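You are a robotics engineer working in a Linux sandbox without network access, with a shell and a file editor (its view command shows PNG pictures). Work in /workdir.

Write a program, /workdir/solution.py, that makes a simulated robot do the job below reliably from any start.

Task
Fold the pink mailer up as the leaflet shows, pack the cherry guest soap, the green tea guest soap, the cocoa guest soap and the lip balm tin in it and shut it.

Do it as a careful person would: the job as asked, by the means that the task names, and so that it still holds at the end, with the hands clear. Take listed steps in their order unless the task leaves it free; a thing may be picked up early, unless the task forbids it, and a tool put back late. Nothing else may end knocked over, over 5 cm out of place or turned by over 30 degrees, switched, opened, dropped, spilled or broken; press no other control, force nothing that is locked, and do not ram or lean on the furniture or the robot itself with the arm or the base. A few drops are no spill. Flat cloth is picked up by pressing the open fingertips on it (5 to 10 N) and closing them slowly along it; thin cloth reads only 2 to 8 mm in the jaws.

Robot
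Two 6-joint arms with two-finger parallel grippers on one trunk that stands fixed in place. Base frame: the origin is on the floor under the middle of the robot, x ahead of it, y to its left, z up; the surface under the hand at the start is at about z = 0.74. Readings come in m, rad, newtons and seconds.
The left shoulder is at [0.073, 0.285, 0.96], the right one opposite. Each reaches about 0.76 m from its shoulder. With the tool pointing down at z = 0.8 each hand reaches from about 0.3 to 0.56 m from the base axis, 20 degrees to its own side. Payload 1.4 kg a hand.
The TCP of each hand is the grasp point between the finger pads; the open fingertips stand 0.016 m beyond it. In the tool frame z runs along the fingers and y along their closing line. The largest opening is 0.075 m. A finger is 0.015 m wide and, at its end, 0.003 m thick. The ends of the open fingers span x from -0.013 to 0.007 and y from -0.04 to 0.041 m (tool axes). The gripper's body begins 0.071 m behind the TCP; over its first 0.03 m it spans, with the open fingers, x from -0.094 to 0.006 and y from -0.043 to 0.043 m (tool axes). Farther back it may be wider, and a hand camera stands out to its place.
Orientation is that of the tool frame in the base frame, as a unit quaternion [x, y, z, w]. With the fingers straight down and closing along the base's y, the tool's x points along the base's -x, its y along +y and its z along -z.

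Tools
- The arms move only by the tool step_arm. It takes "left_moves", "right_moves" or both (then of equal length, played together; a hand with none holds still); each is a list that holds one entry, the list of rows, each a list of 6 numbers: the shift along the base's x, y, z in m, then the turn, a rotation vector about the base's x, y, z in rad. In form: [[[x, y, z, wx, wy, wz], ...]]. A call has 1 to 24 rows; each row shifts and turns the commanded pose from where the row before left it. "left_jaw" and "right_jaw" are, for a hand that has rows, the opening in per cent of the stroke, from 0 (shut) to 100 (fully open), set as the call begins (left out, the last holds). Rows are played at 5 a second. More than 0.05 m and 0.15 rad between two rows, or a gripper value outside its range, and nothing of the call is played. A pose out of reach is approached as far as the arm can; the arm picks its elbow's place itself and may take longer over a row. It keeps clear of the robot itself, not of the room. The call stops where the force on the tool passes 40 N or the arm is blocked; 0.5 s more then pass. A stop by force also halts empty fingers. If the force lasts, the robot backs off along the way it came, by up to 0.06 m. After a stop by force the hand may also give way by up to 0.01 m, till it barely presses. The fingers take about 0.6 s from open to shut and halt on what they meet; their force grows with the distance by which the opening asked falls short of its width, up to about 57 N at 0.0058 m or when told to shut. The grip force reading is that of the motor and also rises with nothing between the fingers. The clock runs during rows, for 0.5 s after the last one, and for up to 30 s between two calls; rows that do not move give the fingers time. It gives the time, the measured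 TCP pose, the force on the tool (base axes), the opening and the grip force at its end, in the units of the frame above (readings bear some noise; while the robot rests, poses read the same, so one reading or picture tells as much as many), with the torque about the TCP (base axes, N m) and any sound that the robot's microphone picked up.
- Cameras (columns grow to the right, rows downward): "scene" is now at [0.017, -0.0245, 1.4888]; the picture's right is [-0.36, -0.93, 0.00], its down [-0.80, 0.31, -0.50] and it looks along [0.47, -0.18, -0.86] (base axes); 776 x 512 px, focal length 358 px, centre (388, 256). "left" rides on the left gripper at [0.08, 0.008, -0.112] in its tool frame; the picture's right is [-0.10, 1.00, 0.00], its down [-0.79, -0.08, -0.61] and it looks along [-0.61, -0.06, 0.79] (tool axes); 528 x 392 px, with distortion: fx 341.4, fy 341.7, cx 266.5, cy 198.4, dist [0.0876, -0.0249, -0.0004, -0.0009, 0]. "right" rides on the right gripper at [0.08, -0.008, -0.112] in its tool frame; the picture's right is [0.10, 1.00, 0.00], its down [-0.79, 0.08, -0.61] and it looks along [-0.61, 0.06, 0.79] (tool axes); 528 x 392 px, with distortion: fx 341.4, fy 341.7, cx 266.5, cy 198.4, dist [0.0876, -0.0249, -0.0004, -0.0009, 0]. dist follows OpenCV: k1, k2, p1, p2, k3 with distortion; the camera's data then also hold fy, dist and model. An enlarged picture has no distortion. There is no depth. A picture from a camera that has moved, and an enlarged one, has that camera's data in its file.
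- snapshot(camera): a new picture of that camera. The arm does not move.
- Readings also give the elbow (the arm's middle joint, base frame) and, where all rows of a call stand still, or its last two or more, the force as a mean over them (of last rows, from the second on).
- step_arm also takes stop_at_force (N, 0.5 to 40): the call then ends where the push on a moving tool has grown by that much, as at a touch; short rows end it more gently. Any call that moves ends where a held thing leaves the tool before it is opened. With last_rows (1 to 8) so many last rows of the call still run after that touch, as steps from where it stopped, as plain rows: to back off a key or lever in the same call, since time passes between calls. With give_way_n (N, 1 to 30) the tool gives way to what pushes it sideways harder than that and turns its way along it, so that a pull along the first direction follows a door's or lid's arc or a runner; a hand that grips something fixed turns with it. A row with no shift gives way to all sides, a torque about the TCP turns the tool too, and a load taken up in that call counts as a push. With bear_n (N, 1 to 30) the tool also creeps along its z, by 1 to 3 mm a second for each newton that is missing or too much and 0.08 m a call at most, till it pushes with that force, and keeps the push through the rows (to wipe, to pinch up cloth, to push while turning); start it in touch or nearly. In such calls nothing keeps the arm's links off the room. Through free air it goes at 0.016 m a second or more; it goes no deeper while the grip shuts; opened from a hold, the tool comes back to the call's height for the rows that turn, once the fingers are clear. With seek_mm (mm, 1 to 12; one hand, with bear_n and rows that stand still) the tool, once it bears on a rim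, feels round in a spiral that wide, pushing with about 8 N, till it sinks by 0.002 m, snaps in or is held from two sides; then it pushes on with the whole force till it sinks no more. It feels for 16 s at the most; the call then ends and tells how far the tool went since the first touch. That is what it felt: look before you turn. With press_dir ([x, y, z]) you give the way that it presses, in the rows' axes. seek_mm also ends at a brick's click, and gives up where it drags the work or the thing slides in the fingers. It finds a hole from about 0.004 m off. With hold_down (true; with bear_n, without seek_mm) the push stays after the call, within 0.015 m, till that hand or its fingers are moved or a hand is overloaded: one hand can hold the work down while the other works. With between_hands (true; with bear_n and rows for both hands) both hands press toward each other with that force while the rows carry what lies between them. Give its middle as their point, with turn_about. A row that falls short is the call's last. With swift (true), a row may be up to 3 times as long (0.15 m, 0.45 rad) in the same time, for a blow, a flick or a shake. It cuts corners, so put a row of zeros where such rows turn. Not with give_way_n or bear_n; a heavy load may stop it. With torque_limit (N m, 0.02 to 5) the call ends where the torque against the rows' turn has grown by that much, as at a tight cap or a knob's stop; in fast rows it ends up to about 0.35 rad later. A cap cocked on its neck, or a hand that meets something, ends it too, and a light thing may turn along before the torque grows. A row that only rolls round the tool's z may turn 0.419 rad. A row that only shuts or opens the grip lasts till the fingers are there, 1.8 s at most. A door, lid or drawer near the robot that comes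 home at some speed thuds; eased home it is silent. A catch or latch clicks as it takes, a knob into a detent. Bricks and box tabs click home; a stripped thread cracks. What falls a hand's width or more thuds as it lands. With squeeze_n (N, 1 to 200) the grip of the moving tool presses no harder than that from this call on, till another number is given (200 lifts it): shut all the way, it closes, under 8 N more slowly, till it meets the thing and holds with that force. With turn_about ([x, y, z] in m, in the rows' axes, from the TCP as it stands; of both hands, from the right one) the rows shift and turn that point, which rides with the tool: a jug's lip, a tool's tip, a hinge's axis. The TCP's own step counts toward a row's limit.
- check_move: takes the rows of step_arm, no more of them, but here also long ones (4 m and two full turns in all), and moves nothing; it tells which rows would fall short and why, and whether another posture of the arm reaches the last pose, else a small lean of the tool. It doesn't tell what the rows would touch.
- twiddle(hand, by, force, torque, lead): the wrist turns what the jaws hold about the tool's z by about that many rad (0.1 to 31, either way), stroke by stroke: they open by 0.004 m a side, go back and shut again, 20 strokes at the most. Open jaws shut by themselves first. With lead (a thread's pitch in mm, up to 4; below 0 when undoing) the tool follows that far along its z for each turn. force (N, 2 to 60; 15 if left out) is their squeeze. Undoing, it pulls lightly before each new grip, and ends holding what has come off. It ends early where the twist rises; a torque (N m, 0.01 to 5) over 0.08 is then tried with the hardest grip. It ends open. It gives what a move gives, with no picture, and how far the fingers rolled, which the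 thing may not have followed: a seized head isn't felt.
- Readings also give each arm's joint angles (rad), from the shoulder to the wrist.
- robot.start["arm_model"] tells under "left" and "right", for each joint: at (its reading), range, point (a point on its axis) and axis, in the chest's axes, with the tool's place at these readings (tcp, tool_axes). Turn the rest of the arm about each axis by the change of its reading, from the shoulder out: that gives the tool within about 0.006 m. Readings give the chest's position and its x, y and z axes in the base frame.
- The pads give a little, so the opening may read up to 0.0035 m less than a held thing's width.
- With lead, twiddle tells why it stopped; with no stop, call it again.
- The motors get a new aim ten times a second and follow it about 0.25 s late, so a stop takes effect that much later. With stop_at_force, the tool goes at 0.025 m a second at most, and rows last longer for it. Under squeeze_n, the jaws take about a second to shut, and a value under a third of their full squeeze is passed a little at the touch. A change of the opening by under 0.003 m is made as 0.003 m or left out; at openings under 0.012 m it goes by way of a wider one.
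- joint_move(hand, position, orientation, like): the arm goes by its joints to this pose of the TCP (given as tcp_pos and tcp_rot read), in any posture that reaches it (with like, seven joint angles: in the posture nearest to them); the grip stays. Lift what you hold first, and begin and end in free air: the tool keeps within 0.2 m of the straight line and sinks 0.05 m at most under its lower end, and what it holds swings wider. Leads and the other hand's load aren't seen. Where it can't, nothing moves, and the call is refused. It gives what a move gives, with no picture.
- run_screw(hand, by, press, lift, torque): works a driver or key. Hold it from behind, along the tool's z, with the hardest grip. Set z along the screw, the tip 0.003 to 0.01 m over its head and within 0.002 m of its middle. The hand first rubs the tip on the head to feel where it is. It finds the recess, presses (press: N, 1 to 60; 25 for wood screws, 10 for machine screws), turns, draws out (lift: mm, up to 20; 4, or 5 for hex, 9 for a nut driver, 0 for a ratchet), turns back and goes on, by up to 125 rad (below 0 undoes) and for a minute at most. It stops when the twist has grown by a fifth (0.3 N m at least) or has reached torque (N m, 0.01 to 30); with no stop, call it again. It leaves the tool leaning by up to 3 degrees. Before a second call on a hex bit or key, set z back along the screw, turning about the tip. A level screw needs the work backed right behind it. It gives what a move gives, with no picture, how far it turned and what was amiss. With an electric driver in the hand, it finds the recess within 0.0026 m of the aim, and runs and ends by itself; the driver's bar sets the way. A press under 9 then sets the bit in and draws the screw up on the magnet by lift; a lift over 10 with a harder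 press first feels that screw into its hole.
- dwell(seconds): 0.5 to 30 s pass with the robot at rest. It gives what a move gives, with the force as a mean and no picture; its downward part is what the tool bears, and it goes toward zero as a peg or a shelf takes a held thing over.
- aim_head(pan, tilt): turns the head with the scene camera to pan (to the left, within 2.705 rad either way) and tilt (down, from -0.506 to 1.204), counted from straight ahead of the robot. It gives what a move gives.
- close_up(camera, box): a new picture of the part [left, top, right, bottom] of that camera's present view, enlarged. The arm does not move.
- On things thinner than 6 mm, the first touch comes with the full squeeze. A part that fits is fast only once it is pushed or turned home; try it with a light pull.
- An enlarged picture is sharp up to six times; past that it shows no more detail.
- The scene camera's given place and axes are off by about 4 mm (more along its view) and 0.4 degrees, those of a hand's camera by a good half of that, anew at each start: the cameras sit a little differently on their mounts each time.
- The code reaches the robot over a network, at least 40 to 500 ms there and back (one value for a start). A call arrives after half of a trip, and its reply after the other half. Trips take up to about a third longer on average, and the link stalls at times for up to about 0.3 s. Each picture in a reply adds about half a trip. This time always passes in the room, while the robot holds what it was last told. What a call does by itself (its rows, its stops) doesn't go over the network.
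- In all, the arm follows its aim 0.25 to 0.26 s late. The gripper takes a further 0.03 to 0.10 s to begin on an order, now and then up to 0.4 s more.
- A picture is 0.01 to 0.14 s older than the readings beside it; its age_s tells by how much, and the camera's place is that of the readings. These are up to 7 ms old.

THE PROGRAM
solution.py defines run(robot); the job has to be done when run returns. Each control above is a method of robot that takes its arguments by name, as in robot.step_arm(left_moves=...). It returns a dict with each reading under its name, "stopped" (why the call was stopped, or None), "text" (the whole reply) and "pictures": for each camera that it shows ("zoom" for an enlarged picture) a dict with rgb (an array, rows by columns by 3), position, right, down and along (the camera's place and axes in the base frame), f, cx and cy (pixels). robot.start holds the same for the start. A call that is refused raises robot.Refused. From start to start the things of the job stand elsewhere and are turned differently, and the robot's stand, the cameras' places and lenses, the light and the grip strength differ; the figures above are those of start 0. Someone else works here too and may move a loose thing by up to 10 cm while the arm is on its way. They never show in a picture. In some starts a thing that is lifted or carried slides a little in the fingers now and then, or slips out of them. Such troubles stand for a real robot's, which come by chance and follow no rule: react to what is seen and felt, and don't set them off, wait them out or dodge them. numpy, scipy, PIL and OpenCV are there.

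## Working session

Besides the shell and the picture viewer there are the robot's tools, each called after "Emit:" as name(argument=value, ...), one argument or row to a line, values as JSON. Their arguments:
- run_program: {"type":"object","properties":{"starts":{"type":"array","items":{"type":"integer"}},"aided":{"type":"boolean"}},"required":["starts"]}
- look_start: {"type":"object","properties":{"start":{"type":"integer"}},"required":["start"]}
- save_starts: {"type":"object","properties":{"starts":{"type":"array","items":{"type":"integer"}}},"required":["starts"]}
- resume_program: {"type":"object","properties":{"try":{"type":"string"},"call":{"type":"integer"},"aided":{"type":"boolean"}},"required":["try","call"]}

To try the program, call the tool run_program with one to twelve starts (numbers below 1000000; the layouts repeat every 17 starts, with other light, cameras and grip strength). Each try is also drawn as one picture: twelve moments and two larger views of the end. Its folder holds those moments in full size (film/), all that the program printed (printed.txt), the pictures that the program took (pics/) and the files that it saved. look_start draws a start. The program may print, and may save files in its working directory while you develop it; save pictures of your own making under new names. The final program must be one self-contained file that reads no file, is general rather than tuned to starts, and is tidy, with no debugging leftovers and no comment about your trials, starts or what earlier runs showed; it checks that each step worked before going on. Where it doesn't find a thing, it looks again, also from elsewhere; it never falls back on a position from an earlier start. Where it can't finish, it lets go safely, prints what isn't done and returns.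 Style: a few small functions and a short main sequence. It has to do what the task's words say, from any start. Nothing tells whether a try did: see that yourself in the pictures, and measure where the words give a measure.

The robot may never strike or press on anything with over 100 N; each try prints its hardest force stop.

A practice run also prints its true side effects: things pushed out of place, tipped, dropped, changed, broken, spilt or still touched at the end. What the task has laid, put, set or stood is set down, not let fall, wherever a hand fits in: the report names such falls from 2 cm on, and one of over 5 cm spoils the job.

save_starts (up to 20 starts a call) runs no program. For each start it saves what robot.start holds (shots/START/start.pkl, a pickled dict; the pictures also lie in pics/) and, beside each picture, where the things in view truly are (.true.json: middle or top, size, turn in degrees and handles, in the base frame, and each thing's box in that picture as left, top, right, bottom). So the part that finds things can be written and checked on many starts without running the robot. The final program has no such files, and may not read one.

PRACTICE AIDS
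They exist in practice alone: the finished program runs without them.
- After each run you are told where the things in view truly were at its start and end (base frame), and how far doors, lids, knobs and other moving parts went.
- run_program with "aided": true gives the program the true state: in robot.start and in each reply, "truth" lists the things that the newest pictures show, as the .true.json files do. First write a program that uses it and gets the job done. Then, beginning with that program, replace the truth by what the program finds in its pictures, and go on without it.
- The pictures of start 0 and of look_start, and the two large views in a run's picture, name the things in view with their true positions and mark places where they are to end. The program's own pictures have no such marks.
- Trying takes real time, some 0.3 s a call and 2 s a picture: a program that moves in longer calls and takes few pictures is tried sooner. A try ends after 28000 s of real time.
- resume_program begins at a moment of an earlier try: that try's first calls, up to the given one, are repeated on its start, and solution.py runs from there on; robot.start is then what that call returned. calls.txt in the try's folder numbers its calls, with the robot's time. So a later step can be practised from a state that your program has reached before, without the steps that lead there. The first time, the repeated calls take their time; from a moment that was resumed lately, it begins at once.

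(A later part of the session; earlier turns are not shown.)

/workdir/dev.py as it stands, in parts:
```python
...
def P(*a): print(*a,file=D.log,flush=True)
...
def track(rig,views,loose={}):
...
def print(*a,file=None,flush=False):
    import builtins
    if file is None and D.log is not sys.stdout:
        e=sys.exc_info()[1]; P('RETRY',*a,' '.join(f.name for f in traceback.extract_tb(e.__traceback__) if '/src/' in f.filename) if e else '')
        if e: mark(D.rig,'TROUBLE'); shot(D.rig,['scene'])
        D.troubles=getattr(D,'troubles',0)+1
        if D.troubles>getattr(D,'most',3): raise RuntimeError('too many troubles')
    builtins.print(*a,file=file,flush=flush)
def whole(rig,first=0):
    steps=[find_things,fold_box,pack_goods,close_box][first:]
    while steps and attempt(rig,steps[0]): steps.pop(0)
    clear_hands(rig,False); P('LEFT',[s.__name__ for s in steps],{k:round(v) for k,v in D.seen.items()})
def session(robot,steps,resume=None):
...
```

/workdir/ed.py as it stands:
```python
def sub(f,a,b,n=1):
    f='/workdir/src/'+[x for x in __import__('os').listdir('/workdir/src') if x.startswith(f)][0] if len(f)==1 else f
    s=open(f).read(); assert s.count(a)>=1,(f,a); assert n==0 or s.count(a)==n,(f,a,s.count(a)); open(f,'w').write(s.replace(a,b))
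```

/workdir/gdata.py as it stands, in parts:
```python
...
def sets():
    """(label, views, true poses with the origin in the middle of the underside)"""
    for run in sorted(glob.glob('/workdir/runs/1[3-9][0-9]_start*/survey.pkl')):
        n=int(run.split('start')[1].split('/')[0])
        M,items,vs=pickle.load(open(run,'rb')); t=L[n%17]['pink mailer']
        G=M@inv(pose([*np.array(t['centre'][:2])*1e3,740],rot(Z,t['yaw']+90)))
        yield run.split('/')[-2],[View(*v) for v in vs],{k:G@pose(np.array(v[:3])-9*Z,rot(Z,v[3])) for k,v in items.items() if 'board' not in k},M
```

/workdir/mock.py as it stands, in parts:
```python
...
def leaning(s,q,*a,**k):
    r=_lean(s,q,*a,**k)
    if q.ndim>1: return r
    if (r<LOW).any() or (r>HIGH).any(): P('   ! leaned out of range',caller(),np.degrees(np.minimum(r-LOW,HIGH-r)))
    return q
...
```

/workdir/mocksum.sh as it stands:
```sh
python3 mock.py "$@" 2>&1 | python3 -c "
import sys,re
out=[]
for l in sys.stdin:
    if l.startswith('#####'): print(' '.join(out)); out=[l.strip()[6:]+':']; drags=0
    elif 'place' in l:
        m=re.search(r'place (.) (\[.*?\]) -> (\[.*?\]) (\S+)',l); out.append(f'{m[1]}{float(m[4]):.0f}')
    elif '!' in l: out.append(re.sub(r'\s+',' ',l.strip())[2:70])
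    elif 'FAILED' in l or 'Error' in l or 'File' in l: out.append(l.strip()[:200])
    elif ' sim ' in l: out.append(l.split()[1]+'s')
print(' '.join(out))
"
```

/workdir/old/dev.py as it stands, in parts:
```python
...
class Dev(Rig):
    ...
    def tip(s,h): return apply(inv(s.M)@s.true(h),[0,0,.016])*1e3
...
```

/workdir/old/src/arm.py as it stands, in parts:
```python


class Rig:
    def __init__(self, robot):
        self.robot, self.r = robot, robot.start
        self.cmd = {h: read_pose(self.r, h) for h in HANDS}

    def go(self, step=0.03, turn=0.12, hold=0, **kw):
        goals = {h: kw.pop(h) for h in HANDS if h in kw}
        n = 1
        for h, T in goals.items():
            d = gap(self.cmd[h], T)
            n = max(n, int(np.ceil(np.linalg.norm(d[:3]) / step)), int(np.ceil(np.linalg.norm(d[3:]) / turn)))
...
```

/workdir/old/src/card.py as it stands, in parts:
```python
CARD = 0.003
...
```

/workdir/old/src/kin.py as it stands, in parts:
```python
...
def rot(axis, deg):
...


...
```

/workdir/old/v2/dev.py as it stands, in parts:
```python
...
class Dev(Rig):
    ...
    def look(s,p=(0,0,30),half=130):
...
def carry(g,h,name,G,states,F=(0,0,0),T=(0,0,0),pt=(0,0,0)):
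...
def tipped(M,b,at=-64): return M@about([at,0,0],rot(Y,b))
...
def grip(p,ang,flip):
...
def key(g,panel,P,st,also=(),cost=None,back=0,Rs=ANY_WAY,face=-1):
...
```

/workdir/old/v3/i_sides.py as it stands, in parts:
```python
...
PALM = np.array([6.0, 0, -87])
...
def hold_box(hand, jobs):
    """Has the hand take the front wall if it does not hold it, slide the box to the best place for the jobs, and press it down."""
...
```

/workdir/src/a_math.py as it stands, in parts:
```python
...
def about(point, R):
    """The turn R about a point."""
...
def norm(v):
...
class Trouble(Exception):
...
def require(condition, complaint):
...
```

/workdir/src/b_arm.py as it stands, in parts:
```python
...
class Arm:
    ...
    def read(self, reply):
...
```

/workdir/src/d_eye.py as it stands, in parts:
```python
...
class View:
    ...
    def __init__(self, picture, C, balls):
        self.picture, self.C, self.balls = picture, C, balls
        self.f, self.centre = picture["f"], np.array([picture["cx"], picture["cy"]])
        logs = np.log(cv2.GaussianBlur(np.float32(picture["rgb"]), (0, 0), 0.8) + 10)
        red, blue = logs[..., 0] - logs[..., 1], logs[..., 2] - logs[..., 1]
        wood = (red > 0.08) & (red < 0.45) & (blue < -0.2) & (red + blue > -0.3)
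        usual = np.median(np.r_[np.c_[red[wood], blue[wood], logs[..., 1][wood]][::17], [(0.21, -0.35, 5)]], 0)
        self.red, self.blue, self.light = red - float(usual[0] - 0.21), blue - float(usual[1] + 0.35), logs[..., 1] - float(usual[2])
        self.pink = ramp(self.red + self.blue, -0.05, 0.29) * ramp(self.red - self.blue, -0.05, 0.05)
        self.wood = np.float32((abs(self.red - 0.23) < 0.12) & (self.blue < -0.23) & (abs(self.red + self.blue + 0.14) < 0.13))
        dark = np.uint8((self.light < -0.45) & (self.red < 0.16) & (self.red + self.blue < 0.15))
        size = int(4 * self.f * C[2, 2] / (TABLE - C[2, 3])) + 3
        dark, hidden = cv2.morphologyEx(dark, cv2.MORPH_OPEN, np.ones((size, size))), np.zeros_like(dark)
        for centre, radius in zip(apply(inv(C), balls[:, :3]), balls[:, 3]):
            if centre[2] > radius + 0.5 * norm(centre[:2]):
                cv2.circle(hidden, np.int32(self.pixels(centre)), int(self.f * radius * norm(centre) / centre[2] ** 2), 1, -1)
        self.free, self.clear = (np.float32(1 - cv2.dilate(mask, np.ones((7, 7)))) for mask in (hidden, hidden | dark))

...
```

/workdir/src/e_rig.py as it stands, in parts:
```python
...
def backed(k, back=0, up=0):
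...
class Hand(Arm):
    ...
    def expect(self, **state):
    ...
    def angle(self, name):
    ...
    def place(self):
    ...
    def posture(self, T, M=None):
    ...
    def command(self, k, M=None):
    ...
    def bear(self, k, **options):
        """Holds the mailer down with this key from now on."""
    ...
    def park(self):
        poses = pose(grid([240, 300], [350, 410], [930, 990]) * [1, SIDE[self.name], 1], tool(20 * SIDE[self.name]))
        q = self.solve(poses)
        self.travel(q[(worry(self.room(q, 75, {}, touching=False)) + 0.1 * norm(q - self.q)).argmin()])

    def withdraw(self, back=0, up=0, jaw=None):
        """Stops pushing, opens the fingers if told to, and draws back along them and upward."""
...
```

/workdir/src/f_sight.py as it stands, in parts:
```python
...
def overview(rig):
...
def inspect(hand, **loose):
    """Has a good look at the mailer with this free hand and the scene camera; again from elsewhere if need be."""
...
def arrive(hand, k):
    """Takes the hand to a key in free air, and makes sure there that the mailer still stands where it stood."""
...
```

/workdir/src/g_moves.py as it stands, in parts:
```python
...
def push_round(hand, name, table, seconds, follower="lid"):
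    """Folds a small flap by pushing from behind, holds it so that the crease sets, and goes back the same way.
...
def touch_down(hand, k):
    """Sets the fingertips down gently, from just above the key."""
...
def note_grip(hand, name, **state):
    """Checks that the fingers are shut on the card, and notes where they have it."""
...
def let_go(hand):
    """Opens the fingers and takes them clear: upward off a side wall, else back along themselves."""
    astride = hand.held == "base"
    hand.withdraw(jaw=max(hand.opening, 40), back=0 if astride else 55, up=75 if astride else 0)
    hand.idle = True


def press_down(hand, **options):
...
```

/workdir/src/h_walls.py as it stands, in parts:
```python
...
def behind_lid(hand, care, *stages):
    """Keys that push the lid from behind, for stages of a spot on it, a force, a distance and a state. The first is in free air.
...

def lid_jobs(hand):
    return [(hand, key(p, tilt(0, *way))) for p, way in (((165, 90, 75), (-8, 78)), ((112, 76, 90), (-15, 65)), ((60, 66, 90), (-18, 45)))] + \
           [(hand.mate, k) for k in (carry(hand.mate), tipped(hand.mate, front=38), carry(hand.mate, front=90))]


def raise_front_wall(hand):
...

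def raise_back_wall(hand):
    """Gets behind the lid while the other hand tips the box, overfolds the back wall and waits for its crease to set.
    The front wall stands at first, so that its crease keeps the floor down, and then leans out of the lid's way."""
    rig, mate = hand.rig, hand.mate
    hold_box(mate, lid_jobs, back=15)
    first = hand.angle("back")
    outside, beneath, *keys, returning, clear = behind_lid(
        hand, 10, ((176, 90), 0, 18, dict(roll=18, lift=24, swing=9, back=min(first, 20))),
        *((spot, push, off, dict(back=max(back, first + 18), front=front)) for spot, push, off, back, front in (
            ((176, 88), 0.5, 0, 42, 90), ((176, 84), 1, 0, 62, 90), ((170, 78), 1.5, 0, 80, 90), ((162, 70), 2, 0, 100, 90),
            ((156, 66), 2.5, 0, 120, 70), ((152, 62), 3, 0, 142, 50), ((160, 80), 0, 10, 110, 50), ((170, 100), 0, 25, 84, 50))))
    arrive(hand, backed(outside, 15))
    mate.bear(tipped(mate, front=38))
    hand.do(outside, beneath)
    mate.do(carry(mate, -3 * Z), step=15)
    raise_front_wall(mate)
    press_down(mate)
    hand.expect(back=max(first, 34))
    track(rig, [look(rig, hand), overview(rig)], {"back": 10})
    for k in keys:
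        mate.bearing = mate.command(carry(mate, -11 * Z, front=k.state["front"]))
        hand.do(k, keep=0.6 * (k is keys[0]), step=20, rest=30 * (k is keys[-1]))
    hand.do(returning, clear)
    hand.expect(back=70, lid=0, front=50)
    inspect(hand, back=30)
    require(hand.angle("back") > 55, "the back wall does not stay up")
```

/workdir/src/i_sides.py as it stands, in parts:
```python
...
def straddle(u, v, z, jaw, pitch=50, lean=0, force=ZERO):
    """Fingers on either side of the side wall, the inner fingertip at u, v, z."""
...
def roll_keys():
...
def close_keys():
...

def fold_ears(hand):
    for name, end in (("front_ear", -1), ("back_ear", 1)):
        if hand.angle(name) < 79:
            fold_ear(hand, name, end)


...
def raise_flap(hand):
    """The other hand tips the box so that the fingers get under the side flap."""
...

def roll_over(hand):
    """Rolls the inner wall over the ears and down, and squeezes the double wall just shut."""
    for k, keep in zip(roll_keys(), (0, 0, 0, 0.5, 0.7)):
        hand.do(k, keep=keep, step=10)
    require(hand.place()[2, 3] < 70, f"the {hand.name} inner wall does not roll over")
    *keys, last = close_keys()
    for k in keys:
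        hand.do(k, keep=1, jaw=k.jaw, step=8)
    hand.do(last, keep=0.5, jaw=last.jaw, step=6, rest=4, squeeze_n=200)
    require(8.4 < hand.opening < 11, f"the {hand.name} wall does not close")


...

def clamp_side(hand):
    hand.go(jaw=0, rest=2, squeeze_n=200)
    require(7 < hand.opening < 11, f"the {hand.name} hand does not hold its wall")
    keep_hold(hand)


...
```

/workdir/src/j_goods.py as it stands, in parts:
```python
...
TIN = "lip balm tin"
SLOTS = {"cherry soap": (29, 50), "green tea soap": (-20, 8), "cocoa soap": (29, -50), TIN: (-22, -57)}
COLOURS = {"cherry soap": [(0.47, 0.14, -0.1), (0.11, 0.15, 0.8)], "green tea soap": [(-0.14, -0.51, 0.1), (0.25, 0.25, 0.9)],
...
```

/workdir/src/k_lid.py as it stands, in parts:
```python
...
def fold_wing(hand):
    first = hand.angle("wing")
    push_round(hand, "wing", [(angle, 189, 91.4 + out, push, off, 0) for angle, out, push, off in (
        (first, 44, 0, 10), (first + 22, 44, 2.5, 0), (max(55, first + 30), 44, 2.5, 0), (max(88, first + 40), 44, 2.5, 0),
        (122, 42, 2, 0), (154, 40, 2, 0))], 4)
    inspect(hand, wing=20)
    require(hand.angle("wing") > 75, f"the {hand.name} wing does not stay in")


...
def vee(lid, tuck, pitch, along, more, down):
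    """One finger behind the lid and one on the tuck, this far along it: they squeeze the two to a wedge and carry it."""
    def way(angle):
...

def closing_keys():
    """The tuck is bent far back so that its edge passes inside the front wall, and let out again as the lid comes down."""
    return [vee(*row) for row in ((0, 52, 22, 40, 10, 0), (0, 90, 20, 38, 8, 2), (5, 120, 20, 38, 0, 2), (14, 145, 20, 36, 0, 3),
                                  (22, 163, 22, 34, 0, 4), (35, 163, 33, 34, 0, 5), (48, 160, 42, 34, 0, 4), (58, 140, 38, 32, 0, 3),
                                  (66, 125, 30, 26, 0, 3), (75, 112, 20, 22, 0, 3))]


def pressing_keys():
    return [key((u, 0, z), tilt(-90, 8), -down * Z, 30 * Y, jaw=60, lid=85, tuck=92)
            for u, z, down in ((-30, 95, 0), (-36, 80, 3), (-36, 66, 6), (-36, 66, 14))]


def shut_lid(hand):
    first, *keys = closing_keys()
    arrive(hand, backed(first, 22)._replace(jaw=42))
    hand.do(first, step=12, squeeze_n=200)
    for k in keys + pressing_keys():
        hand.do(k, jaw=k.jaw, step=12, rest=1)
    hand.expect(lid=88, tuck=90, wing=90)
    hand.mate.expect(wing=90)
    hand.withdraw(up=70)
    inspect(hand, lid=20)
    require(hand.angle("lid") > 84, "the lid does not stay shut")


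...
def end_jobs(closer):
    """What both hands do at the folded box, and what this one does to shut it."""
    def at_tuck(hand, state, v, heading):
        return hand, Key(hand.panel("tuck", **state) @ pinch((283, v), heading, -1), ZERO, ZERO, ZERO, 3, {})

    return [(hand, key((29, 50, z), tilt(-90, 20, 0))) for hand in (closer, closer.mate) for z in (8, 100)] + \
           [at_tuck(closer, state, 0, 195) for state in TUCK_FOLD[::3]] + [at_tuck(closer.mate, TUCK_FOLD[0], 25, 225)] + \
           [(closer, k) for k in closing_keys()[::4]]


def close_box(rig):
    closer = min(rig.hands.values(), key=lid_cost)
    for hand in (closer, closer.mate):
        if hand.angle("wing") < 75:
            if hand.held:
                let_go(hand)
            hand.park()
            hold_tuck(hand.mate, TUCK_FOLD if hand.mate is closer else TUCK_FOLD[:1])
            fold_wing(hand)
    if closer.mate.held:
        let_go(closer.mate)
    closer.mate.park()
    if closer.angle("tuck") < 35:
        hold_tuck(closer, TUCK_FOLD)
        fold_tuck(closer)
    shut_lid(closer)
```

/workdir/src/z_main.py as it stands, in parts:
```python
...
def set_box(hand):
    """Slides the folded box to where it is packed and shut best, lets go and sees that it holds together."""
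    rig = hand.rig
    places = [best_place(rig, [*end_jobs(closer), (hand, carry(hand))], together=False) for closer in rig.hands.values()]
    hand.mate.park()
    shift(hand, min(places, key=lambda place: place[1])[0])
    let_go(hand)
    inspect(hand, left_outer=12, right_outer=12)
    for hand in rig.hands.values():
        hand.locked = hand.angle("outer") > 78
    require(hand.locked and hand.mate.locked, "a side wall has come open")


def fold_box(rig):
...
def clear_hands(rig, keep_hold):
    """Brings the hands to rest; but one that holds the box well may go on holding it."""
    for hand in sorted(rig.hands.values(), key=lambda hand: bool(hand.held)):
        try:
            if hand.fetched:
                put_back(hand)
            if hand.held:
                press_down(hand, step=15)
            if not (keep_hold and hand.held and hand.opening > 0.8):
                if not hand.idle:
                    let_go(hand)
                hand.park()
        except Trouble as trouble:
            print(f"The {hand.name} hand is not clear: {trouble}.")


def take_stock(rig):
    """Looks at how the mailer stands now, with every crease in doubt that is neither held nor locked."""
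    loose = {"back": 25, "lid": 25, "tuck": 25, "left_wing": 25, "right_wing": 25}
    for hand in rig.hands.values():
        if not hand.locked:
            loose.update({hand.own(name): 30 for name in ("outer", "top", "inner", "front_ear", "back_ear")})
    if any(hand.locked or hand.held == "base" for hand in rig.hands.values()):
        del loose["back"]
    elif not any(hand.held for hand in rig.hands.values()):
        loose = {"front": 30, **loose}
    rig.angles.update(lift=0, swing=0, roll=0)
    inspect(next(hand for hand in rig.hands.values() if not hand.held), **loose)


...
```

```bash
cd /workdir && cp -r src src_141 && cat > e1.py <<'EOF'
from ed import sub
sub('d','size = int(4 * self.f * C[2, 2] / (TABLE - C[2, 3])) + 3','size = int(np.clip(4 * self.f * C[2, 2] / (TABLE - C[2, 3]), 0, 60)) + 3')
sub('e','''+ 0.1 * norm(q - self.q)).argmin()])
''','''+ 0.1 * norm(q - self.q)).argmin()])
        self.idle = True
''')
sub('g','''    """Opens the fingers and takes them clear: upward off a side wall, else back along themselves."""
    astride = hand.held == "base"
    hand.withdraw(jaw=max(hand.opening, 40), back=0 if astride else 55, up=75 if astride else 0)''',
'''    """Opens the fingers and takes them clear: back along themselves off a pinched panel or from under a flap, else upward."""
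    upward = hand.held in ("base", None) and hand.place()[1, 3] < 120
    hand.withdraw(jaw=max(hand.opening, 40), back=0 if upward else 55, up=75 if upward else 0)''')
sub('h','''def lid_jobs(hand):''','''def floor_key(hand):
    """The fingers stand open round the front wall that they held, and the inner one presses on the floor."""
    R = carry(hand, front=95).T[:3, :3]
    return key((-26, hand.grip[1, 3], CARD), R, -12 * Z, [0, 37.5 * np.sign(R[0, 1]), 0], jaw=75)


def lid_jobs(hand):''')
sub('h','carry(hand.mate, front=90))]','carry(hand.mate, front=90), floor_key(hand.mate))]')
s=open('src/h_walls.py').read()
s=s[:s.index('def raise_back_wall')]+'''def pin_floor(hand):
    k = floor_key(hand)
    hand.go(jaw=75, rest=2)
    touch_down(hand, k)
    hand.bear(k._replace(T=hand.place()), step=8, turn=0.06)
    hand.expect(front=58)


def regain_front_wall(hand):
    hand.bearing = None
    hand.do(carry(hand, front=90))
    hand.go(jaw=0, rest=4)
    hand.expect(front=90)
    note_grip(hand, "front")
    press_down(hand)


def raise_back_wall(hand):
    """Gets behind the lid while the other hand tips the box, and breaks the back crease while it pins the floor.
    Then it overfolds the back wall and waits for the crease to set, with the front wall leaned out of the lid's way."""
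    rig, mate = hand.rig, hand.mate
    hold_box(mate, lid_jobs, back=15)
    first = hand.angle("back")
    outside, beneath, *keys, returning, clear = behind_lid(
        hand, 10, ((176, 90), 0, 18, dict(roll=18, lift=24, swing=9, back=min(first, 20))),
        *((spot, push, off, dict(back=max(back, first + 18), front=front)) for spot, push, off, back, front in (
            ((176, 88), 0.5, 0, 42, 90), ((176, 84), 1, 0, 62, 90), ((170, 78), 1.5, 0, 80, 90), ((162, 70), 2, 0, 100, 90),
            ((156, 66), 2.5, 0, 120, 70), ((152, 62), 3, 0, 142, 50), ((160, 80), 0, 10, 110, 50), ((170, 100), 0, 25, 84, 50))))
    arrive(hand, backed(outside, 15))
    mate.bear(tipped(mate, front=38))
    hand.do(outside, beneath)
    mate.do(carry(mate, -3 * Z), step=15)
    raise_front_wall(mate)
    pin_floor(mate)
    hand.expect(back=max(first, 34))
    track(rig, [look(rig, hand), overview(rig)], {"back": 10, "front": 10})
    hand.do(keys[0], keep=0.6, step=20)
    hand.do(*keys[1:4], step=20, rest=5)
    hand.do(*map(backed, keys[2:0:-1]))
    regain_front_wall(mate)
    for k in keys[2:]:
        mate.bearing = mate.command(carry(mate, -11 * Z, front=k.state["front"]))
        hand.do(k, step=20, rest=30 * (k is keys[-1]))
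    hand.do(returning, clear)
    hand.expect(back=70, lid=0, front=50)
    inspect(hand, back=30)
    require(hand.angle("back") > 55, "the back wall does not stay up")
'''
open('src/h_walls.py','w').write(s)

s=open('src/i_sides.py').read()
a,b=s.index('def roll_over'),s.index('def clamp_side')
s=s[:a]+'''def regain_flap(hand):
    """Pushes a side that was rolled before, and has sprung back, up again with the outer finger."""
    outside, upright = (straddle(20, v, z, 75, 48, 30) for v, z in ((95, 88), (48, 85)))
    arrive(hand, backed(outside, up=40))
    hand.do(outside, upright, step=12)


def roll_over(hand, keys):
    """Rolls the inner wall over the ears and down, and brings the fingers together round the double wall."""
    for k in keys:
        hand.do(k, keep=0.6 * (k.T[2, 3] < 70), step=10)
    require(hand.place()[2, 3] < 70, f"the {hand.name} inner wall does not roll over")
    hand.expect(outer=52, top=55, inner=57)
    *keys, last = close_keys()
    for k in keys:
        hand.do(k, keep=1, jaw=k.jaw, step=8)
    hand.do(last, keep=0.5, jaw=last.jaw, step=6, rest=4, squeeze_n=200)


def squeeze_wall(hand):
    """Waits until the fingers have drawn the tabs over the floor to their slots."""
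    for _ in range(5):
        if hand.opening > 11:
            hand.go(hand.q, rest=5)
    require(8.2 < hand.opening < 11, f"the {hand.name} wall does not close")


def lock(hand):
    """The palm presses on the top of the lightly squeezed wall until its tabs hook, and then, with open fingers, clicks them home."""
    rig, jaw = hand.rig, 8
    squeeze_wall(hand)
    rest = hand.posture(about(hand.place()[:3, 3], rot(Y, -2)) @ hand.place())

    def press(down, up, **options):
        lever = np.cross(hand.tip()[:3, :3] @ -PALM, up * Z)
        hand.go(hand.leaning(rest, (up - down) * Z, PALM, lever, 0.24), step=4, turn=0.03, **options)

    for count in range(4):
        if count:
            hand.go(jaw=jaw, rest=5)
            squeeze_wall(hand)
        jaw = np.clip(jaw + (hand.squeeze - 10) / 12, 7, 10)
        for load in ((15, 3), (25, 6), (35, 10), (42, 15), (35, 10), (10, 0)):
            if "click" not in rig.heard:
                press(*load, rest=4)
        press(24, 0, jaw=15, rest=4)
        hand.go(rest)
        if "click" in rig.heard:
            break
    hand.locked = True
    hand.expect(outer=90, top=88, inner=92, front_ear=90, back_ear=90, front=88, back=88)


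'''+s[b:]
open('src/i_sides.py','w').write(s)
sub('i','''    fold_ears(hand)
    raise_flap(hand)
    roll_over(hand)
''','''    hand.rig.heard = ""
    if hand.angle("top") < 25:
        fold_ears(hand)
        raise_flap(hand)
        roll_over(hand, roll_keys())
    else:
        regain_flap(hand)
        roll_over(hand, roll_keys()[3:])
''')
sub('j','''{"cherry soap": (29, 50), "green tea soap": (-20, 8), "cocoa soap": (29, -50), TIN: (-22, -57)}''','''{"cherry soap": (29, 44), "green tea soap": (-21, 10), "cocoa soap": (29, -44), TIN: (-22, -52)}''')
sub('k','key((29, 50, z)','key((29, 44, z)')
sub('k','''    first = hand.angle("wing")
    push_round(hand, "wing", [(angle, 189, 91.4 + out, push, off, 0) for angle, out, push, off in (
        (first, 44, 0, 10), (first + 22, 44, 2.5, 0), (max(55, first + 30), 44, 2.5, 0), (max(88, first + 40), 44, 2.5, 0),
        (122, 42, 2, 0), (154, 40, 2, 0))], 4)
    inspect(hand, wing=20)
    require(hand.angle("wing") > 75, f"the {hand.name} wing does not stay in")
''','''    """Overfolds a wing so far that it stays just short of square, and will rub on the side wall."""
    for last in (142, 151, 160):
        first = hand.angle("wing")
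        push_round(hand, "wing", [(angle, 189, 91.4 + out, push, off, 0) for angle, out, push, off in (
            (first, 44, 0, 10), (first + 22, 44, 2.5, 0), (max(55, first + 30), 44, 2.5, 0), (max(88, first + 40), 44, 2.5, 0),
            (122, 42, 2, 0), (last, 40, 2, 0))], 4)
        inspect(hand, wing=20)
        if hand.angle("wing") > 77:
            return
    raise Trouble(f"the {hand.name} wing does not stay in")
''')
s=open('src/k_lid.py').read()
a,b=s.index('def closing_keys'),s.index('def pressing_keys')
s=s[:a]+'''BEND = 120


def closing_keys(lid=0, tuck=0):
    """The tuck is bent back just enough for its edge to pass inside the front wall: its spring is what keeps the lid shut."""
    return [vee(max(a, lid), max(b, tuck), *row) for a, b, *row in (
        (0, 52, 22, 42, 10, 0), (0, 90, 20, 42, 8, 2), (6, 114, 20, 42, 0, 2), (16, BEND, 20, 44, 0, 3), (28, BEND, 20, 44, 0, 3),
        (40, BEND, 22, 42, 0, 3), (52, BEND, 26, 38, 0, 3), (60, BEND, 28, 32, 0, 3), (67, 116, 28, 26, 0, 3), (75, 112, 20, 22, 0, 3))]


'''+s[b:]
open('src/k_lid.py','w').write(s)
sub('k','''    first, *keys = closing_keys()
    arrive(hand, backed(first, 22)._replace(jaw=42))
    hand.do(first, step=12, squeeze_n=200)
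    for k in keys + pressing_keys():
        hand.do(k, jaw=k.jaw, step=12, rest=1)
''','''    """Leads the lid down, unless the tuck is in already, and holds it shut while its crease sets."""
    lid = hand.angle("lid")
    keys = (closing_keys(lid, hand.angle("tuck")) if lid < 70 else []) + pressing_keys()
    arrive(hand, backed(keys[0], 22)._replace(jaw=42))
    for k in keys:
        hand.do(k, jaw=k.jaw, step=12, rest=35 if k is keys[-1] else 1, squeeze_n=200)
''')
sub('k','''        if hand.angle("wing") < 75:''','''        if hand.angle("wing") < 75 and hand.angle("lid") < 30:''')
sub('k','''    if closer.angle("tuck") < 35:''','''    if closer.angle("tuck") < 35 and closer.angle("lid") < 30:''')
sub('z','hand.held and hand.opening > 0.8','hand.held and 0.8 < hand.opening < 12')
sub('z','("outer", "top", "inner", "front_ear", "back_ear")','("outer", "front_ear", "back_ear")')
sub('z','''        except Trouble as trouble:
            print(f"Trouble''','''        except (Trouble, ValueError, IndexError, cv2.error) as trouble:
            print(f"Trouble''')
sub('z','''    for hand in rig.hands.values():
        hand.locked = hand.angle("outer") > 78
''','''    for hand in rig.hands.values():
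        if hand.angle("outer") < 78:
            hand.locked = False
            hand.expect(top=55, inner=57)
''')
EOF
python3 e1.py
python3 - <<'EOF'
import sys; sys.argv=['x']
exec(open('/workdir/dev.py').read())
for k in roll_keys(): print(k.T[:3,3])
for k in closing_keys(): print(k.T[:3,3],round(k.jaw,1))
for k in closing_keys(50,65): print(k.T[:3,3],round(k.jaw,1))
EOF
bash mocksum.sh 10 0 4
```

```text
[ 20.  129.5 103. ]
[ 20.  110.5  90. ]
[20.  99.5 80. ]
[20.  91.5 65. ]
[40.  91.5 52. ]
[ 53.3   0.  224.2] 46.3
[ 47.5   0.  199.3] 54.3
[ 34.2   0.  175.5] 43.1
[ 17.9   0.  160.2] 41.7
[  0.5   0.  144.5] 40.8
[-12.5   0.  128.2] 40.6
[-22.7   0.  112.1] 39.1
[-29.    0.  102.9] 35.3
[-35.5   0.   94.8] 32.8
[-35.9   0.   81.5] 39.2
[-44.4   0.  138.1] 54.1
[-31.5   0.  123.1] 58.2
[-21.8   0.  112.3] 46.7
[-18.    0.  109.2] 46.6
[-18.    0.  109.2] 46.6
[-19.3   0.  111.4] 43.7
[-22.7   0.  112.1] 39.1
[-29.    0.  102.9] 35.3
[-35.5   0.   94.8] 32.8
[-35.9   0.   81.5] 39.2

10: l0 r9 tight left hold_front/break_back_crease [29 193 141 99 6] tight right hold_front/break_back_crease [16 277 29 99 6] tight right break_back_crease/withdraw [13 276 29 99 -2] tight right park/travel [17 273 137 99 7] r1 r5 l2 r0 l22 r1 529s
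0: l2 r20 l1 r22 r3 r3 l2 r1 l386 r2 551s
4: l2 r8 l0 r11 r1 r6 tight right stand_walls/prop_walls [35 119 21 99 10] tight left prop_walls/stand_lid [12 258 -5 99 99] l2 r1 l1 r1 532s
```

```bash
cd /workdir && grep -h -A2 '=== .* raise_back_wall' runs/141_start*/log.txt | grep place | cut -c1-120; python3 mock.py 0 3 6 15 16 2>&1 | grep -E '####|place|sweep' | cut -c1-150 | awk '/####/{n=0} {n++; if(n<9) print}'
```

```text
   place r [434 -170 -10] -> [404 -155 -28] 1.0 [13 171 49 99] [31 62 40 99] rim 25
   place r [469 -97 -23] -> [469 -67 -35] 0.8 [15 219 45 99] [30 118 41 99] rim 38
   place r [492 -58 -31] -> [492 -58 -31] 0.2 [14 251 49 99] [29 122 43 99] rim 31
   place r [500 -49 -28] -> [500 -49 -28] 0.4 [13 267 49 99] [31 117 44 99] rim 17
   place r [512 -40 -24] -> [497 -40 -30] 0.7 [15 259 49 99] [30 122 44 99] rim 15
   place r [418 -149 -6] -> [433 -89 -42] 1.2 [14 160 49 99] [24 115 40 99] rim 39
   place l [447 -80 26] -> [447 -80 26] 0.3 [20 226 49 99] [17 75 43 99] rim 45
   place r [383 -58 -32] -> [383 -58 -44] 0.9 [18 105 24 99] [22 69 41 99] rim 30
   place r [411 -177 -9] -> [381 -177 -33] 1.3 [13 138 20 99] [33 51 43 99] rim 31
   place r [372 -127 -28] -> [402 -82 -46] 1.0 [15 115 49 99] [19 100 43 99] rim 51
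   place r [395 -131 -33] -> [395 -86 -45] 0.9 [15 116 39 99] [20 88 42 99] rim 67
##### 0
   place l [461 -183 -6] -> [431 -168 -18] 1.6 [23 64 21 99] [33 227 28 99] rim 25
   place r [461 -183 -6] -> [401 -153 18] 20.2 [3 16 21 99] [9 197 28 99] rim 5
   place l [446 -176 -12] -> [446 -176 -12] 1.3 [15 70 21 99] [11 255 28 99] rim 25
   place r [446 -176 -12] -> [401 -146 18] 22.5 [3 15 21 99] [13 197 28 99] rim 5
   place r [446 -176 -12] -> [431 -160 -30] 2.6 [10 196 49 99] [12 78 33 99] rim 25
   place r [431 -160 -30] -> [386 -176 0] 3.1 [13 75 11 99] [29 115 60 99] rim 35
   place l [386 -176 0] -> [386 -176 0] 1.8 [41 66 26 99] [18 71 11 99] rim 35
##### 3
   place l [432 -198 16] -> [417 -183 -14] 1.9 [23 44 21 99] [33 225 28 99] rim 17
   place r [432 -198 16] -> [432 -93 16] 23.1 [11 47 21 99] [13 235 28 99] rim 0
   place l [424 -190 1] -> [424 -190 -17] 1.7 [14 56 21 99] [33 224 28 99] rim 23
   place r [424 -190 1] -> [424 -116 19] 19.1 [10 44 21 99] [15 217 28 99] rim 0
   place l [424 -190 -8] -> [424 -190 -14] 1.6 [16 52 21 99] [27 232 28 99] rim 17
   place r [424 -190 -8] -> [410 -116 22] 22.2 [8 36 21 99] [28 191 28 99] rim 0
   place l [424 -190 -11] -> [424 -190 -11] 0.6 [17 48 21 99] [16 233 28 99] rim 17
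##### 6
   place l [466 -187 -2] -> [421 -187 -14] 1.8 [20 48 21 99] [30 229 28 99] rim 25
   place r [466 -187 -2] -> [421 -112 16] 25.6 [8 34 21 99] [12 224 28 99] rim 0
   place l [444 -187 -8] -> [428 -187 -14] 1.6 [16 56 21 99] [26 236 28 99] rim 25
   place r [444 -187 -8] -> [428 -112 22] 24.2 [9 55 21 99] [19 209 28 99] rim 0
   place l [436 -187 -11] -> [421 -187 -17] 1.6 [18 52 21 99] [33 221 28 99] rim 25
   place r [436 -187 -11] -> [421 -112 19] 24.4 [9 41 21 99] [19 213 28 99] rim 0
   place l [428 -187 -14] -> [428 -187 -14] 0.5 [16 56 21 99] [26 236 28 99] rim 25
##### 15
   place l [446 -94 28] -> [446 -94 -14] 1.9 [36 69 21 99] [34 254 28 99] rim 25
   place r [446 -94 28] -> [431 -79 22] 1.6 [15 64 21 99] [29 212 28 99] rim 35
   place l [438 -86 25] -> [438 -86 -11] 1.8 [34 62 21 99] [34 247 28 99] rim 25
   place r [438 -86 25] -> [438 -86 25] 1.5 [11 77 21 99] [28 208 28 99] rim 35
   place l [438 -86 25] -> [438 -86 25] 0.4 [24 216 49 99] [14 60 33 99] rim 35
   place l [438 -86 25] -> [424 -42 -5] 3.1 [24 126 11 99] [38 147 60 99] rim 35
   place r [424 -42 -5] -> [424 -42 -5] 1.7 [34 93 26 99] [46 120 11 99] rim 35
##### 16
   place l [442 -138 -4] -> [442 -123 -16] 1.4 [37 70 21 99] [34 245 28 99] rim 23
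   place r [442 -138 -4] -> [427 -123 20] 4.1 [10 48 21 99] [11 215 28 99] rim 25
   place l [442 -130 -10] -> [442 -130 -10] 0.3 [37 63 21 99] [22 251 28 99] rim 27
   place r [442 -130 -10] -> [427 -116 20] 5.0 [11 48 21 99] [15 215 28 99] rim 17
   place r [442 -130 -10] -> [412 -116 -40] 1.7 [12 146 23 99] [26 93 33 99] rim 27
   place r [412 -116 -40] -> [397 -116 2] 2.9 [20 88 11 99] [39 124 60 99] rim 31
   place l [397 -116 2] -> [397 -116 2] 1.8 [38 73 26 99] [23 83 11 99] rim 31
```

```bash
cd /workdir && cat > solution.py <<'EOF'
exec(open('/workdir/dev.py').read())
def run(robot):
    global BEND
    BEND=(114,124)[int(abs(robot.start['left_tcp_pos'][0])*1e4+.5)%2]
    def go(rig):
        P('BEND',BEND); whole(rig)
    session(robot,go)
EOF
```

```text
(no output)
```

Emit:
run_program(
  starts=[0,1,4,6,7,9,10,11,12,14,15,16],
  aided=true,
)

```text
start 0: the program ran to its end; ended at 736 s after 487 calls; force stops 0; side effects: none; picture: runs/142_start0/film.png
truly, at the start (base frame, m): pink mailer middle [0.461, -0.183, 0.741], turned -96.0 degrees; cherry guest soap middle [0.39, 0.135, 0.757], turned -88.0 degrees; pink mailer inside top [0.465, -0.183, 0.743], turned -96.0 degrees; green tea guest soap middle [0.489, 0.139, 0.757], turned -88.0 degrees; cocoa guest soap middle [0.352, -0.506, 0.757], turned -110.0 degrees; lip balm tin middle [0.446, -0.54, 0.757], turned -110.0 degrees; pink mailer right front ear middle [0.354, -0.301, 0.741], turned to -0.0 degrees (shut 90.0, open 0.0); pink mailer left front ear middle [0.38, -0.045, 0.741], turned to -0.0 degrees (shut 90.0, open 0.0); pink mailer right wall top middle [0.444, -0.352, 0.741], turned to 0.0 degrees (shut 90.0, open 0.0); pink mailer right outer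 wall middle [0.448, -0.317, 0.741], turned to 0.0 degrees (shut 90.0, open 0.0); pink mailer right inner wall middle [0.441, -0.386, 0.741], turned to 0.0 degrees (shut 90.0, open 0.0); pink mailer front wall middle [0.366, -0.173, 0.741], turned to 0.0 degrees (shut 90.0, open 0.0); order board middle [0.439, 0.137, 0.744], turned -88.0 degrees; pink mailer left wall top middle [0.478, -0.014, 0.741], turned to 0.0 degrees (shut 90.0, open 0.0); pink mailer left inner wall middle [0.481, 0.021, 0.741], turned to 0.0 degrees (shut 90.0, open 0.0); sample board middle [0.399, -0.523, 0.744], turned -110.0 degrees
truly, at the end (base frame, m): pink mailer middle [0.359, -0.084, 0.741], turned -108.0 degrees; cherry guest soap middle [0.402, -0.053, 0.752], turned 167.0 degrees; pink mailer inside top [0.363, -0.085, 0.743], turned -108.0 degrees; pink mailer right wall top middle [0.328, -0.179, 0.805], turned to 89.4 degrees (shut 90.0, open 0.0); pink mailer right outer wall middle [0.327, -0.182, 0.773], turned to 89.6 degrees (shut 90.0, open 0.0); pink mailer right back ear middle [0.361, -0.19, 0.771], turned to 89.6 degrees (shut 90.0, open 0.0); pink mailer right lid wing middle [0.331, -0.172, 0.779], turned to 89.1 degrees (shut 90.0, open 0.0); pink mailer right inner wall middle [0.329, -0.176, 0.774], turned to 89.9 degrees (shut 90.0, open 0.0); pink mailer right front ear middle [0.294, -0.168, 0.772], turned to 89.6 degrees (shut 90.0, open 0.0); sample board middle [0.399, -0.524, 0.744], turned -109.0 degrees; pink mailer lid middle [0.359, -0.084, 0.802], turned to 90.9 degrees (shut 90.0, open 0.0); order board middle [0.438, 0.14, 0.744], turned -87.0 degrees; pink mailer back wall middle [0.419, -0.103, 0.773], turned to 91.2 degrees (shut 90.0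, open 0.0); pink mailer tuck flap middle [0.3, -0.065, 0.772], turned to 88.7 degrees (shut 90.0, open 0.0); pink mailer front wall middle [0.297, -0.064, 0.773], turned to 89.2 degrees (shut 90.0, open 0.0); pink mailer left front ear middle [0.355, 0.022, 0.772], turned to 89.6 degrees (shut 90.0, open 0.0)
truly, parts that move: pink mailer right front ear turns from 90 (shut) to 0 (open) degrees: -0 at the start, -0 to 158.6 on the way, 89.6 at the end; pink mailer left front ear turns from 90 (shut) to 0 (open) degrees: -0 at the start, -0 to 153.2 on the way, 89.6 at the end; pink mailer right wall top turns from 90 (shut) to 0 (open) degrees: 0 at the start, 0 to 98.3 on the way, 89.4 at the end; pink mailer right outer wall turns from 90 (shut) to 0 (open) degrees: 0 at the start, 0 to 90.4 on the way, 89.6 at the end; pink mailer right inner wall turns from 90 (shut) to 0 (open) degrees: 0 at the start, 0 to 108.3 on the way, 89.9 at the end; pink mailer front wall turns from 90 (shut) to 0 (open) degrees: 0 at the start, 0 to 90.4 on the way, 89.2 at the end; pink mailer left wall top turns from 90 (shut) to 0 (open) degrees: 0 at the start, -2.1 to 87.8 on the way, 87 at the end; pink mailer left inner wall turns from 90 (shut) to 0 (open) degrees: 0 at the start, -1.9 to 111.9 on the way, 92.4 at the end
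Trouble: the cocoa soap has slipped out.

start 1: the program ran to its end; ended at 656 s after 476 calls; force stops 0; side effects: none; picture: runs/142_start1/film.png
truly, at the start (base frame, m): pink mailer middle [0.461, 0.047, 0.741], turned -68.0 degrees; cherry guest soap middle [0.43, 0.373, 0.757], turned -103.0 degrees; pink mailer inside top [0.465, 0.048, 0.743], turned -68.0 degrees; green tea guest soap middle [0.527, 0.349, 0.757], turned -103.0 degrees; cocoa guest soap middle [0.421, -0.3, 0.757], turned -90.0 degrees; lip balm tin middle [0.521, -0.3, 0.757], turned -90.0 degrees; pink mailer left inner wall middle [0.384, 0.236, 0.741], turned to 0.0 degrees (shut 90.0, open 0.0); pink mailer left wall top middle [0.397, 0.204, 0.741], turned to 0.0 degrees (shut 90.0, open 0.0); pink mailer left outer wall middle [0.41, 0.172, 0.741], turned to 0.0 degrees (shut 90.0, open 0.0); pink mailer front wall middle [0.373, 0.011, 0.741], turned to 0.0 degrees (shut 90.0, open 0.0); pink mailer right front ear middle [0.422, -0.108, 0.741], turned to -0.0 degrees (shut 90.0, open 0.0); pink mailer left front ear middle [0.325, 0.131, 0.741], turned to -0.0 degrees (shut 90.0, open 0.0); pink mailer left back ear middle [0.5, 0.201, 0.741], turned to 0.0 degrees (shut 90.0, open 0.0); order board middle [0.479, 0.361, 0.744], turned -103.0 degrees; pink mailer right outer wall middle [0.512, -0.078, 0.741], turned to 0.0 degrees (shut 90.0, open 0.0); pink mailer right wall top middle [0.525, -0.111, 0.741], turned to 0.0 degrees (shut 90.0, open 0.0)
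truly, at the end (base frame, m): pink mailer middle [0.384, 0.004, 0.741], turned -83.0 degrees; cherry guest soap middle [0.409, 0.059, 0.752], turned -166.0 degrees; green tea guest soap middle [0.361, 0.017, 0.752], turned -174.0 degrees; order board middle [0.479, 0.361, 0.744], turned -103.0 degrees; sample board middle [0.471, -0.3, 0.744], turned -90.0 degrees; pink mailer left wall top middle [0.372, 0.103, 0.804], turned to 90.5 degrees (shut 90.0, open 0.0); pink mailer left outer wall middle [0.371, 0.106, 0.773], turned to 89.6 degrees (shut 90.0, open 0.0); pink mailer left front ear middle [0.336, 0.099, 0.772], turned to 89.6 degrees (shut 90.0, open 0.0); pink mailer left inner wall middle [0.372, 0.099, 0.773], turned to 88.9 degrees (shut 90.0, open 0.0); pink mailer left lid wing middle [0.373, 0.095, 0.779], turned to 89.1 degrees (shut 90.0, open 0.0); pink mailer right wall top middle [0.395, -0.096, 0.804], turned to 92.5 degrees (shut 90.0, open 0.0); pink mailer left back ear middle [0.406, 0.107, 0.771], turned to 89.6 degrees (shut 90.0, open 0.0); pink mailer right outer wall middle [0.396, -0.099, 0.773], turned to 89.6 degrees (shut 90.0, open 0.0); pink mailer right inner wall middle [0.395, -0.092, 0.773], turned to 86.9 degrees (shut 90.0, open 0.0); pink mailer right lid wing middle [0.394, -0.088, 0.779], turned to 89.0 degrees (shut 90.0, open 0.0); pink mailer right back ear middle [0.43, -0.092, 0.771], turned to 89.6 degrees (shut 90.0, open 0.0)
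truly, parts that move: pink mailer left inner wall turns from 90 (shut) to 0 (open) degrees: 0 at the start, 0 to 109 on the way, 88.9 at the end; pink mailer left wall top turns from 90 (shut) to 0 (open) degrees: 0 at the start, 0 to 98.4 on the way, 90.5 at the end; pink mailer left outer wall turns from 90 (shut) to 0 (open) degrees: 0 at the start, 0 to 90.4 on the way, 89.6 at the end; pink mailer front wall turns from 90 (shut) to 0 (open) degrees: 0 at the start, 0 to 92.2 on the way, 89.2 at the end; pink mailer right front ear turns from 90 (shut) to 0 (open) degrees: -0 at the start, -0 to 160.9 on the way, 89.6 at the end; pink mailer left front ear turns from 90 (shut) to 0 (open) degrees: -0 at the start, -0 to 155.6 on the way, 89.6 at the end; pink mailer left back ear turns from 90 (shut) to 0 (open) degrees: 0 at the start, -1 to 157.4 on the way, 89.6 at the end; pink mailer right outer wall turns from 90 (shut) to 0 (open) degrees: 0 at the start, 0 to 90.4 on the way, 89.6 at the end
Trouble: the left hand does not reach there.
Trouble: the right_wing does not fold.

start 4: the program ran to its end; ended at 279 s after 218 calls; force stops 0; side effects: none; picture: runs/142_start4/film.png
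truly, at the start (base frame, m): pink mailer middle [0.362, -0.065, 0.741], turned -116.0 degrees; cherry guest soap middle [0.425, 0.294, 0.757], turned 129.0 degrees; pink mailer inside top [0.366, -0.066, 0.743], turned -116.0 degrees; green tea guest soap middle [0.348, 0.23, 0.757], turned 129.0 degrees; cocoa guest soap middle [0.361, -0.372, 0.757], turned 97.0 degrees; lip balm tin middle [0.262, -0.385, 0.757], turned 97.0 degrees; pink mailer right outer wall middle [0.303, -0.186, 0.741], turned to 0.0 degrees (shut 90.0, open 0.0); pink mailer right wall top middle [0.288, -0.217, 0.741], turned to 0.0 degrees (shut 90.0, open 0.0); pink mailer left front ear middle [0.334, 0.092, 0.741], turned to -0.0 degrees (shut 90.0, open 0.0); pink mailer right front ear middle [0.222, -0.139, 0.741], turned to -0.0 degrees (shut 90.0, open 0.0); pink mailer right inner wall middle [0.273, -0.248, 0.741], turned to 0.0 degrees (shut 90.0, open 0.0); pink mailer front wall middle [0.277, -0.023, 0.741], turned to 0.0 degrees (shut 90.0, open 0.0); pink mailer right back ear middle [0.391, -0.221, 0.741], turned to 0.0 degrees (shut 90.0, open 0.0); pink mailer left outer wall middle [0.422, 0.057, 0.741], turned to 0.0 degrees (shut 90.0, open 0.0); pink mailer left wall top middle [0.437, 0.088, 0.741], turned to 0.0 degrees (shut 90.0, open 0.0); pink mailer back wall middle [0.449, -0.106, 0.741], turned to -0.0 degrees (shut 90.0, open 0.0)
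truly, at the end (base frame, m): pink mailer middle [0.362, -0.065, 0.741], turned -116.0 degrees; cherry guest soap middle [0.425, 0.294, 0.757], turned 129.0 degrees; pink mailer inside top [0.366, -0.066, 0.743], turned -116.0 degrees; green tea guest soap middle [0.348, 0.23, 0.757], turned 129.0 degrees; cocoa guest soap middle [0.361, -0.372, 0.757], turned 97.0 degrees; lip balm tin middle [0.262, -0.385, 0.757], turned 97.0 degrees; sample board middle [0.311, -0.378, 0.744], turned 97.0 degrees; pink mailer right inner wall middle [0.273, -0.248, 0.741], turned to 0.0 degrees (shut 90.0, open 0.0); pink mailer right wall top middle [0.288, -0.217, 0.741], turned to 0.0 degrees (shut 90.0, open 0.0); pink mailer right outer wall middle [0.303, -0.186, 0.741], turned to 0.0 degrees (shut 90.0, open 0.0); pink mailer right back ear middle [0.391, -0.221, 0.741], turned to 0.0 degrees (shut 90.0, open 0.0); order board middle [0.386, 0.262, 0.744], turned 129.0 degrees; pink mailer right front ear middle [0.222, -0.139, 0.741], turned to -0.0 degrees (shut 90.0, open 0.0); pink mailer right lid wing middle [0.484, -0.252, 0.741], turned to 0.0 degrees (shut 90.0, open 0.0); pink mailer back wall middle [0.449, -0.106, 0.741], turned to -0.0 degrees (shut 90.0, open 0.0); pink mailer front wall middle [0.277, -0.023, 0.741], turned to 0.0 degrees (shut 90.0, open 0.0)
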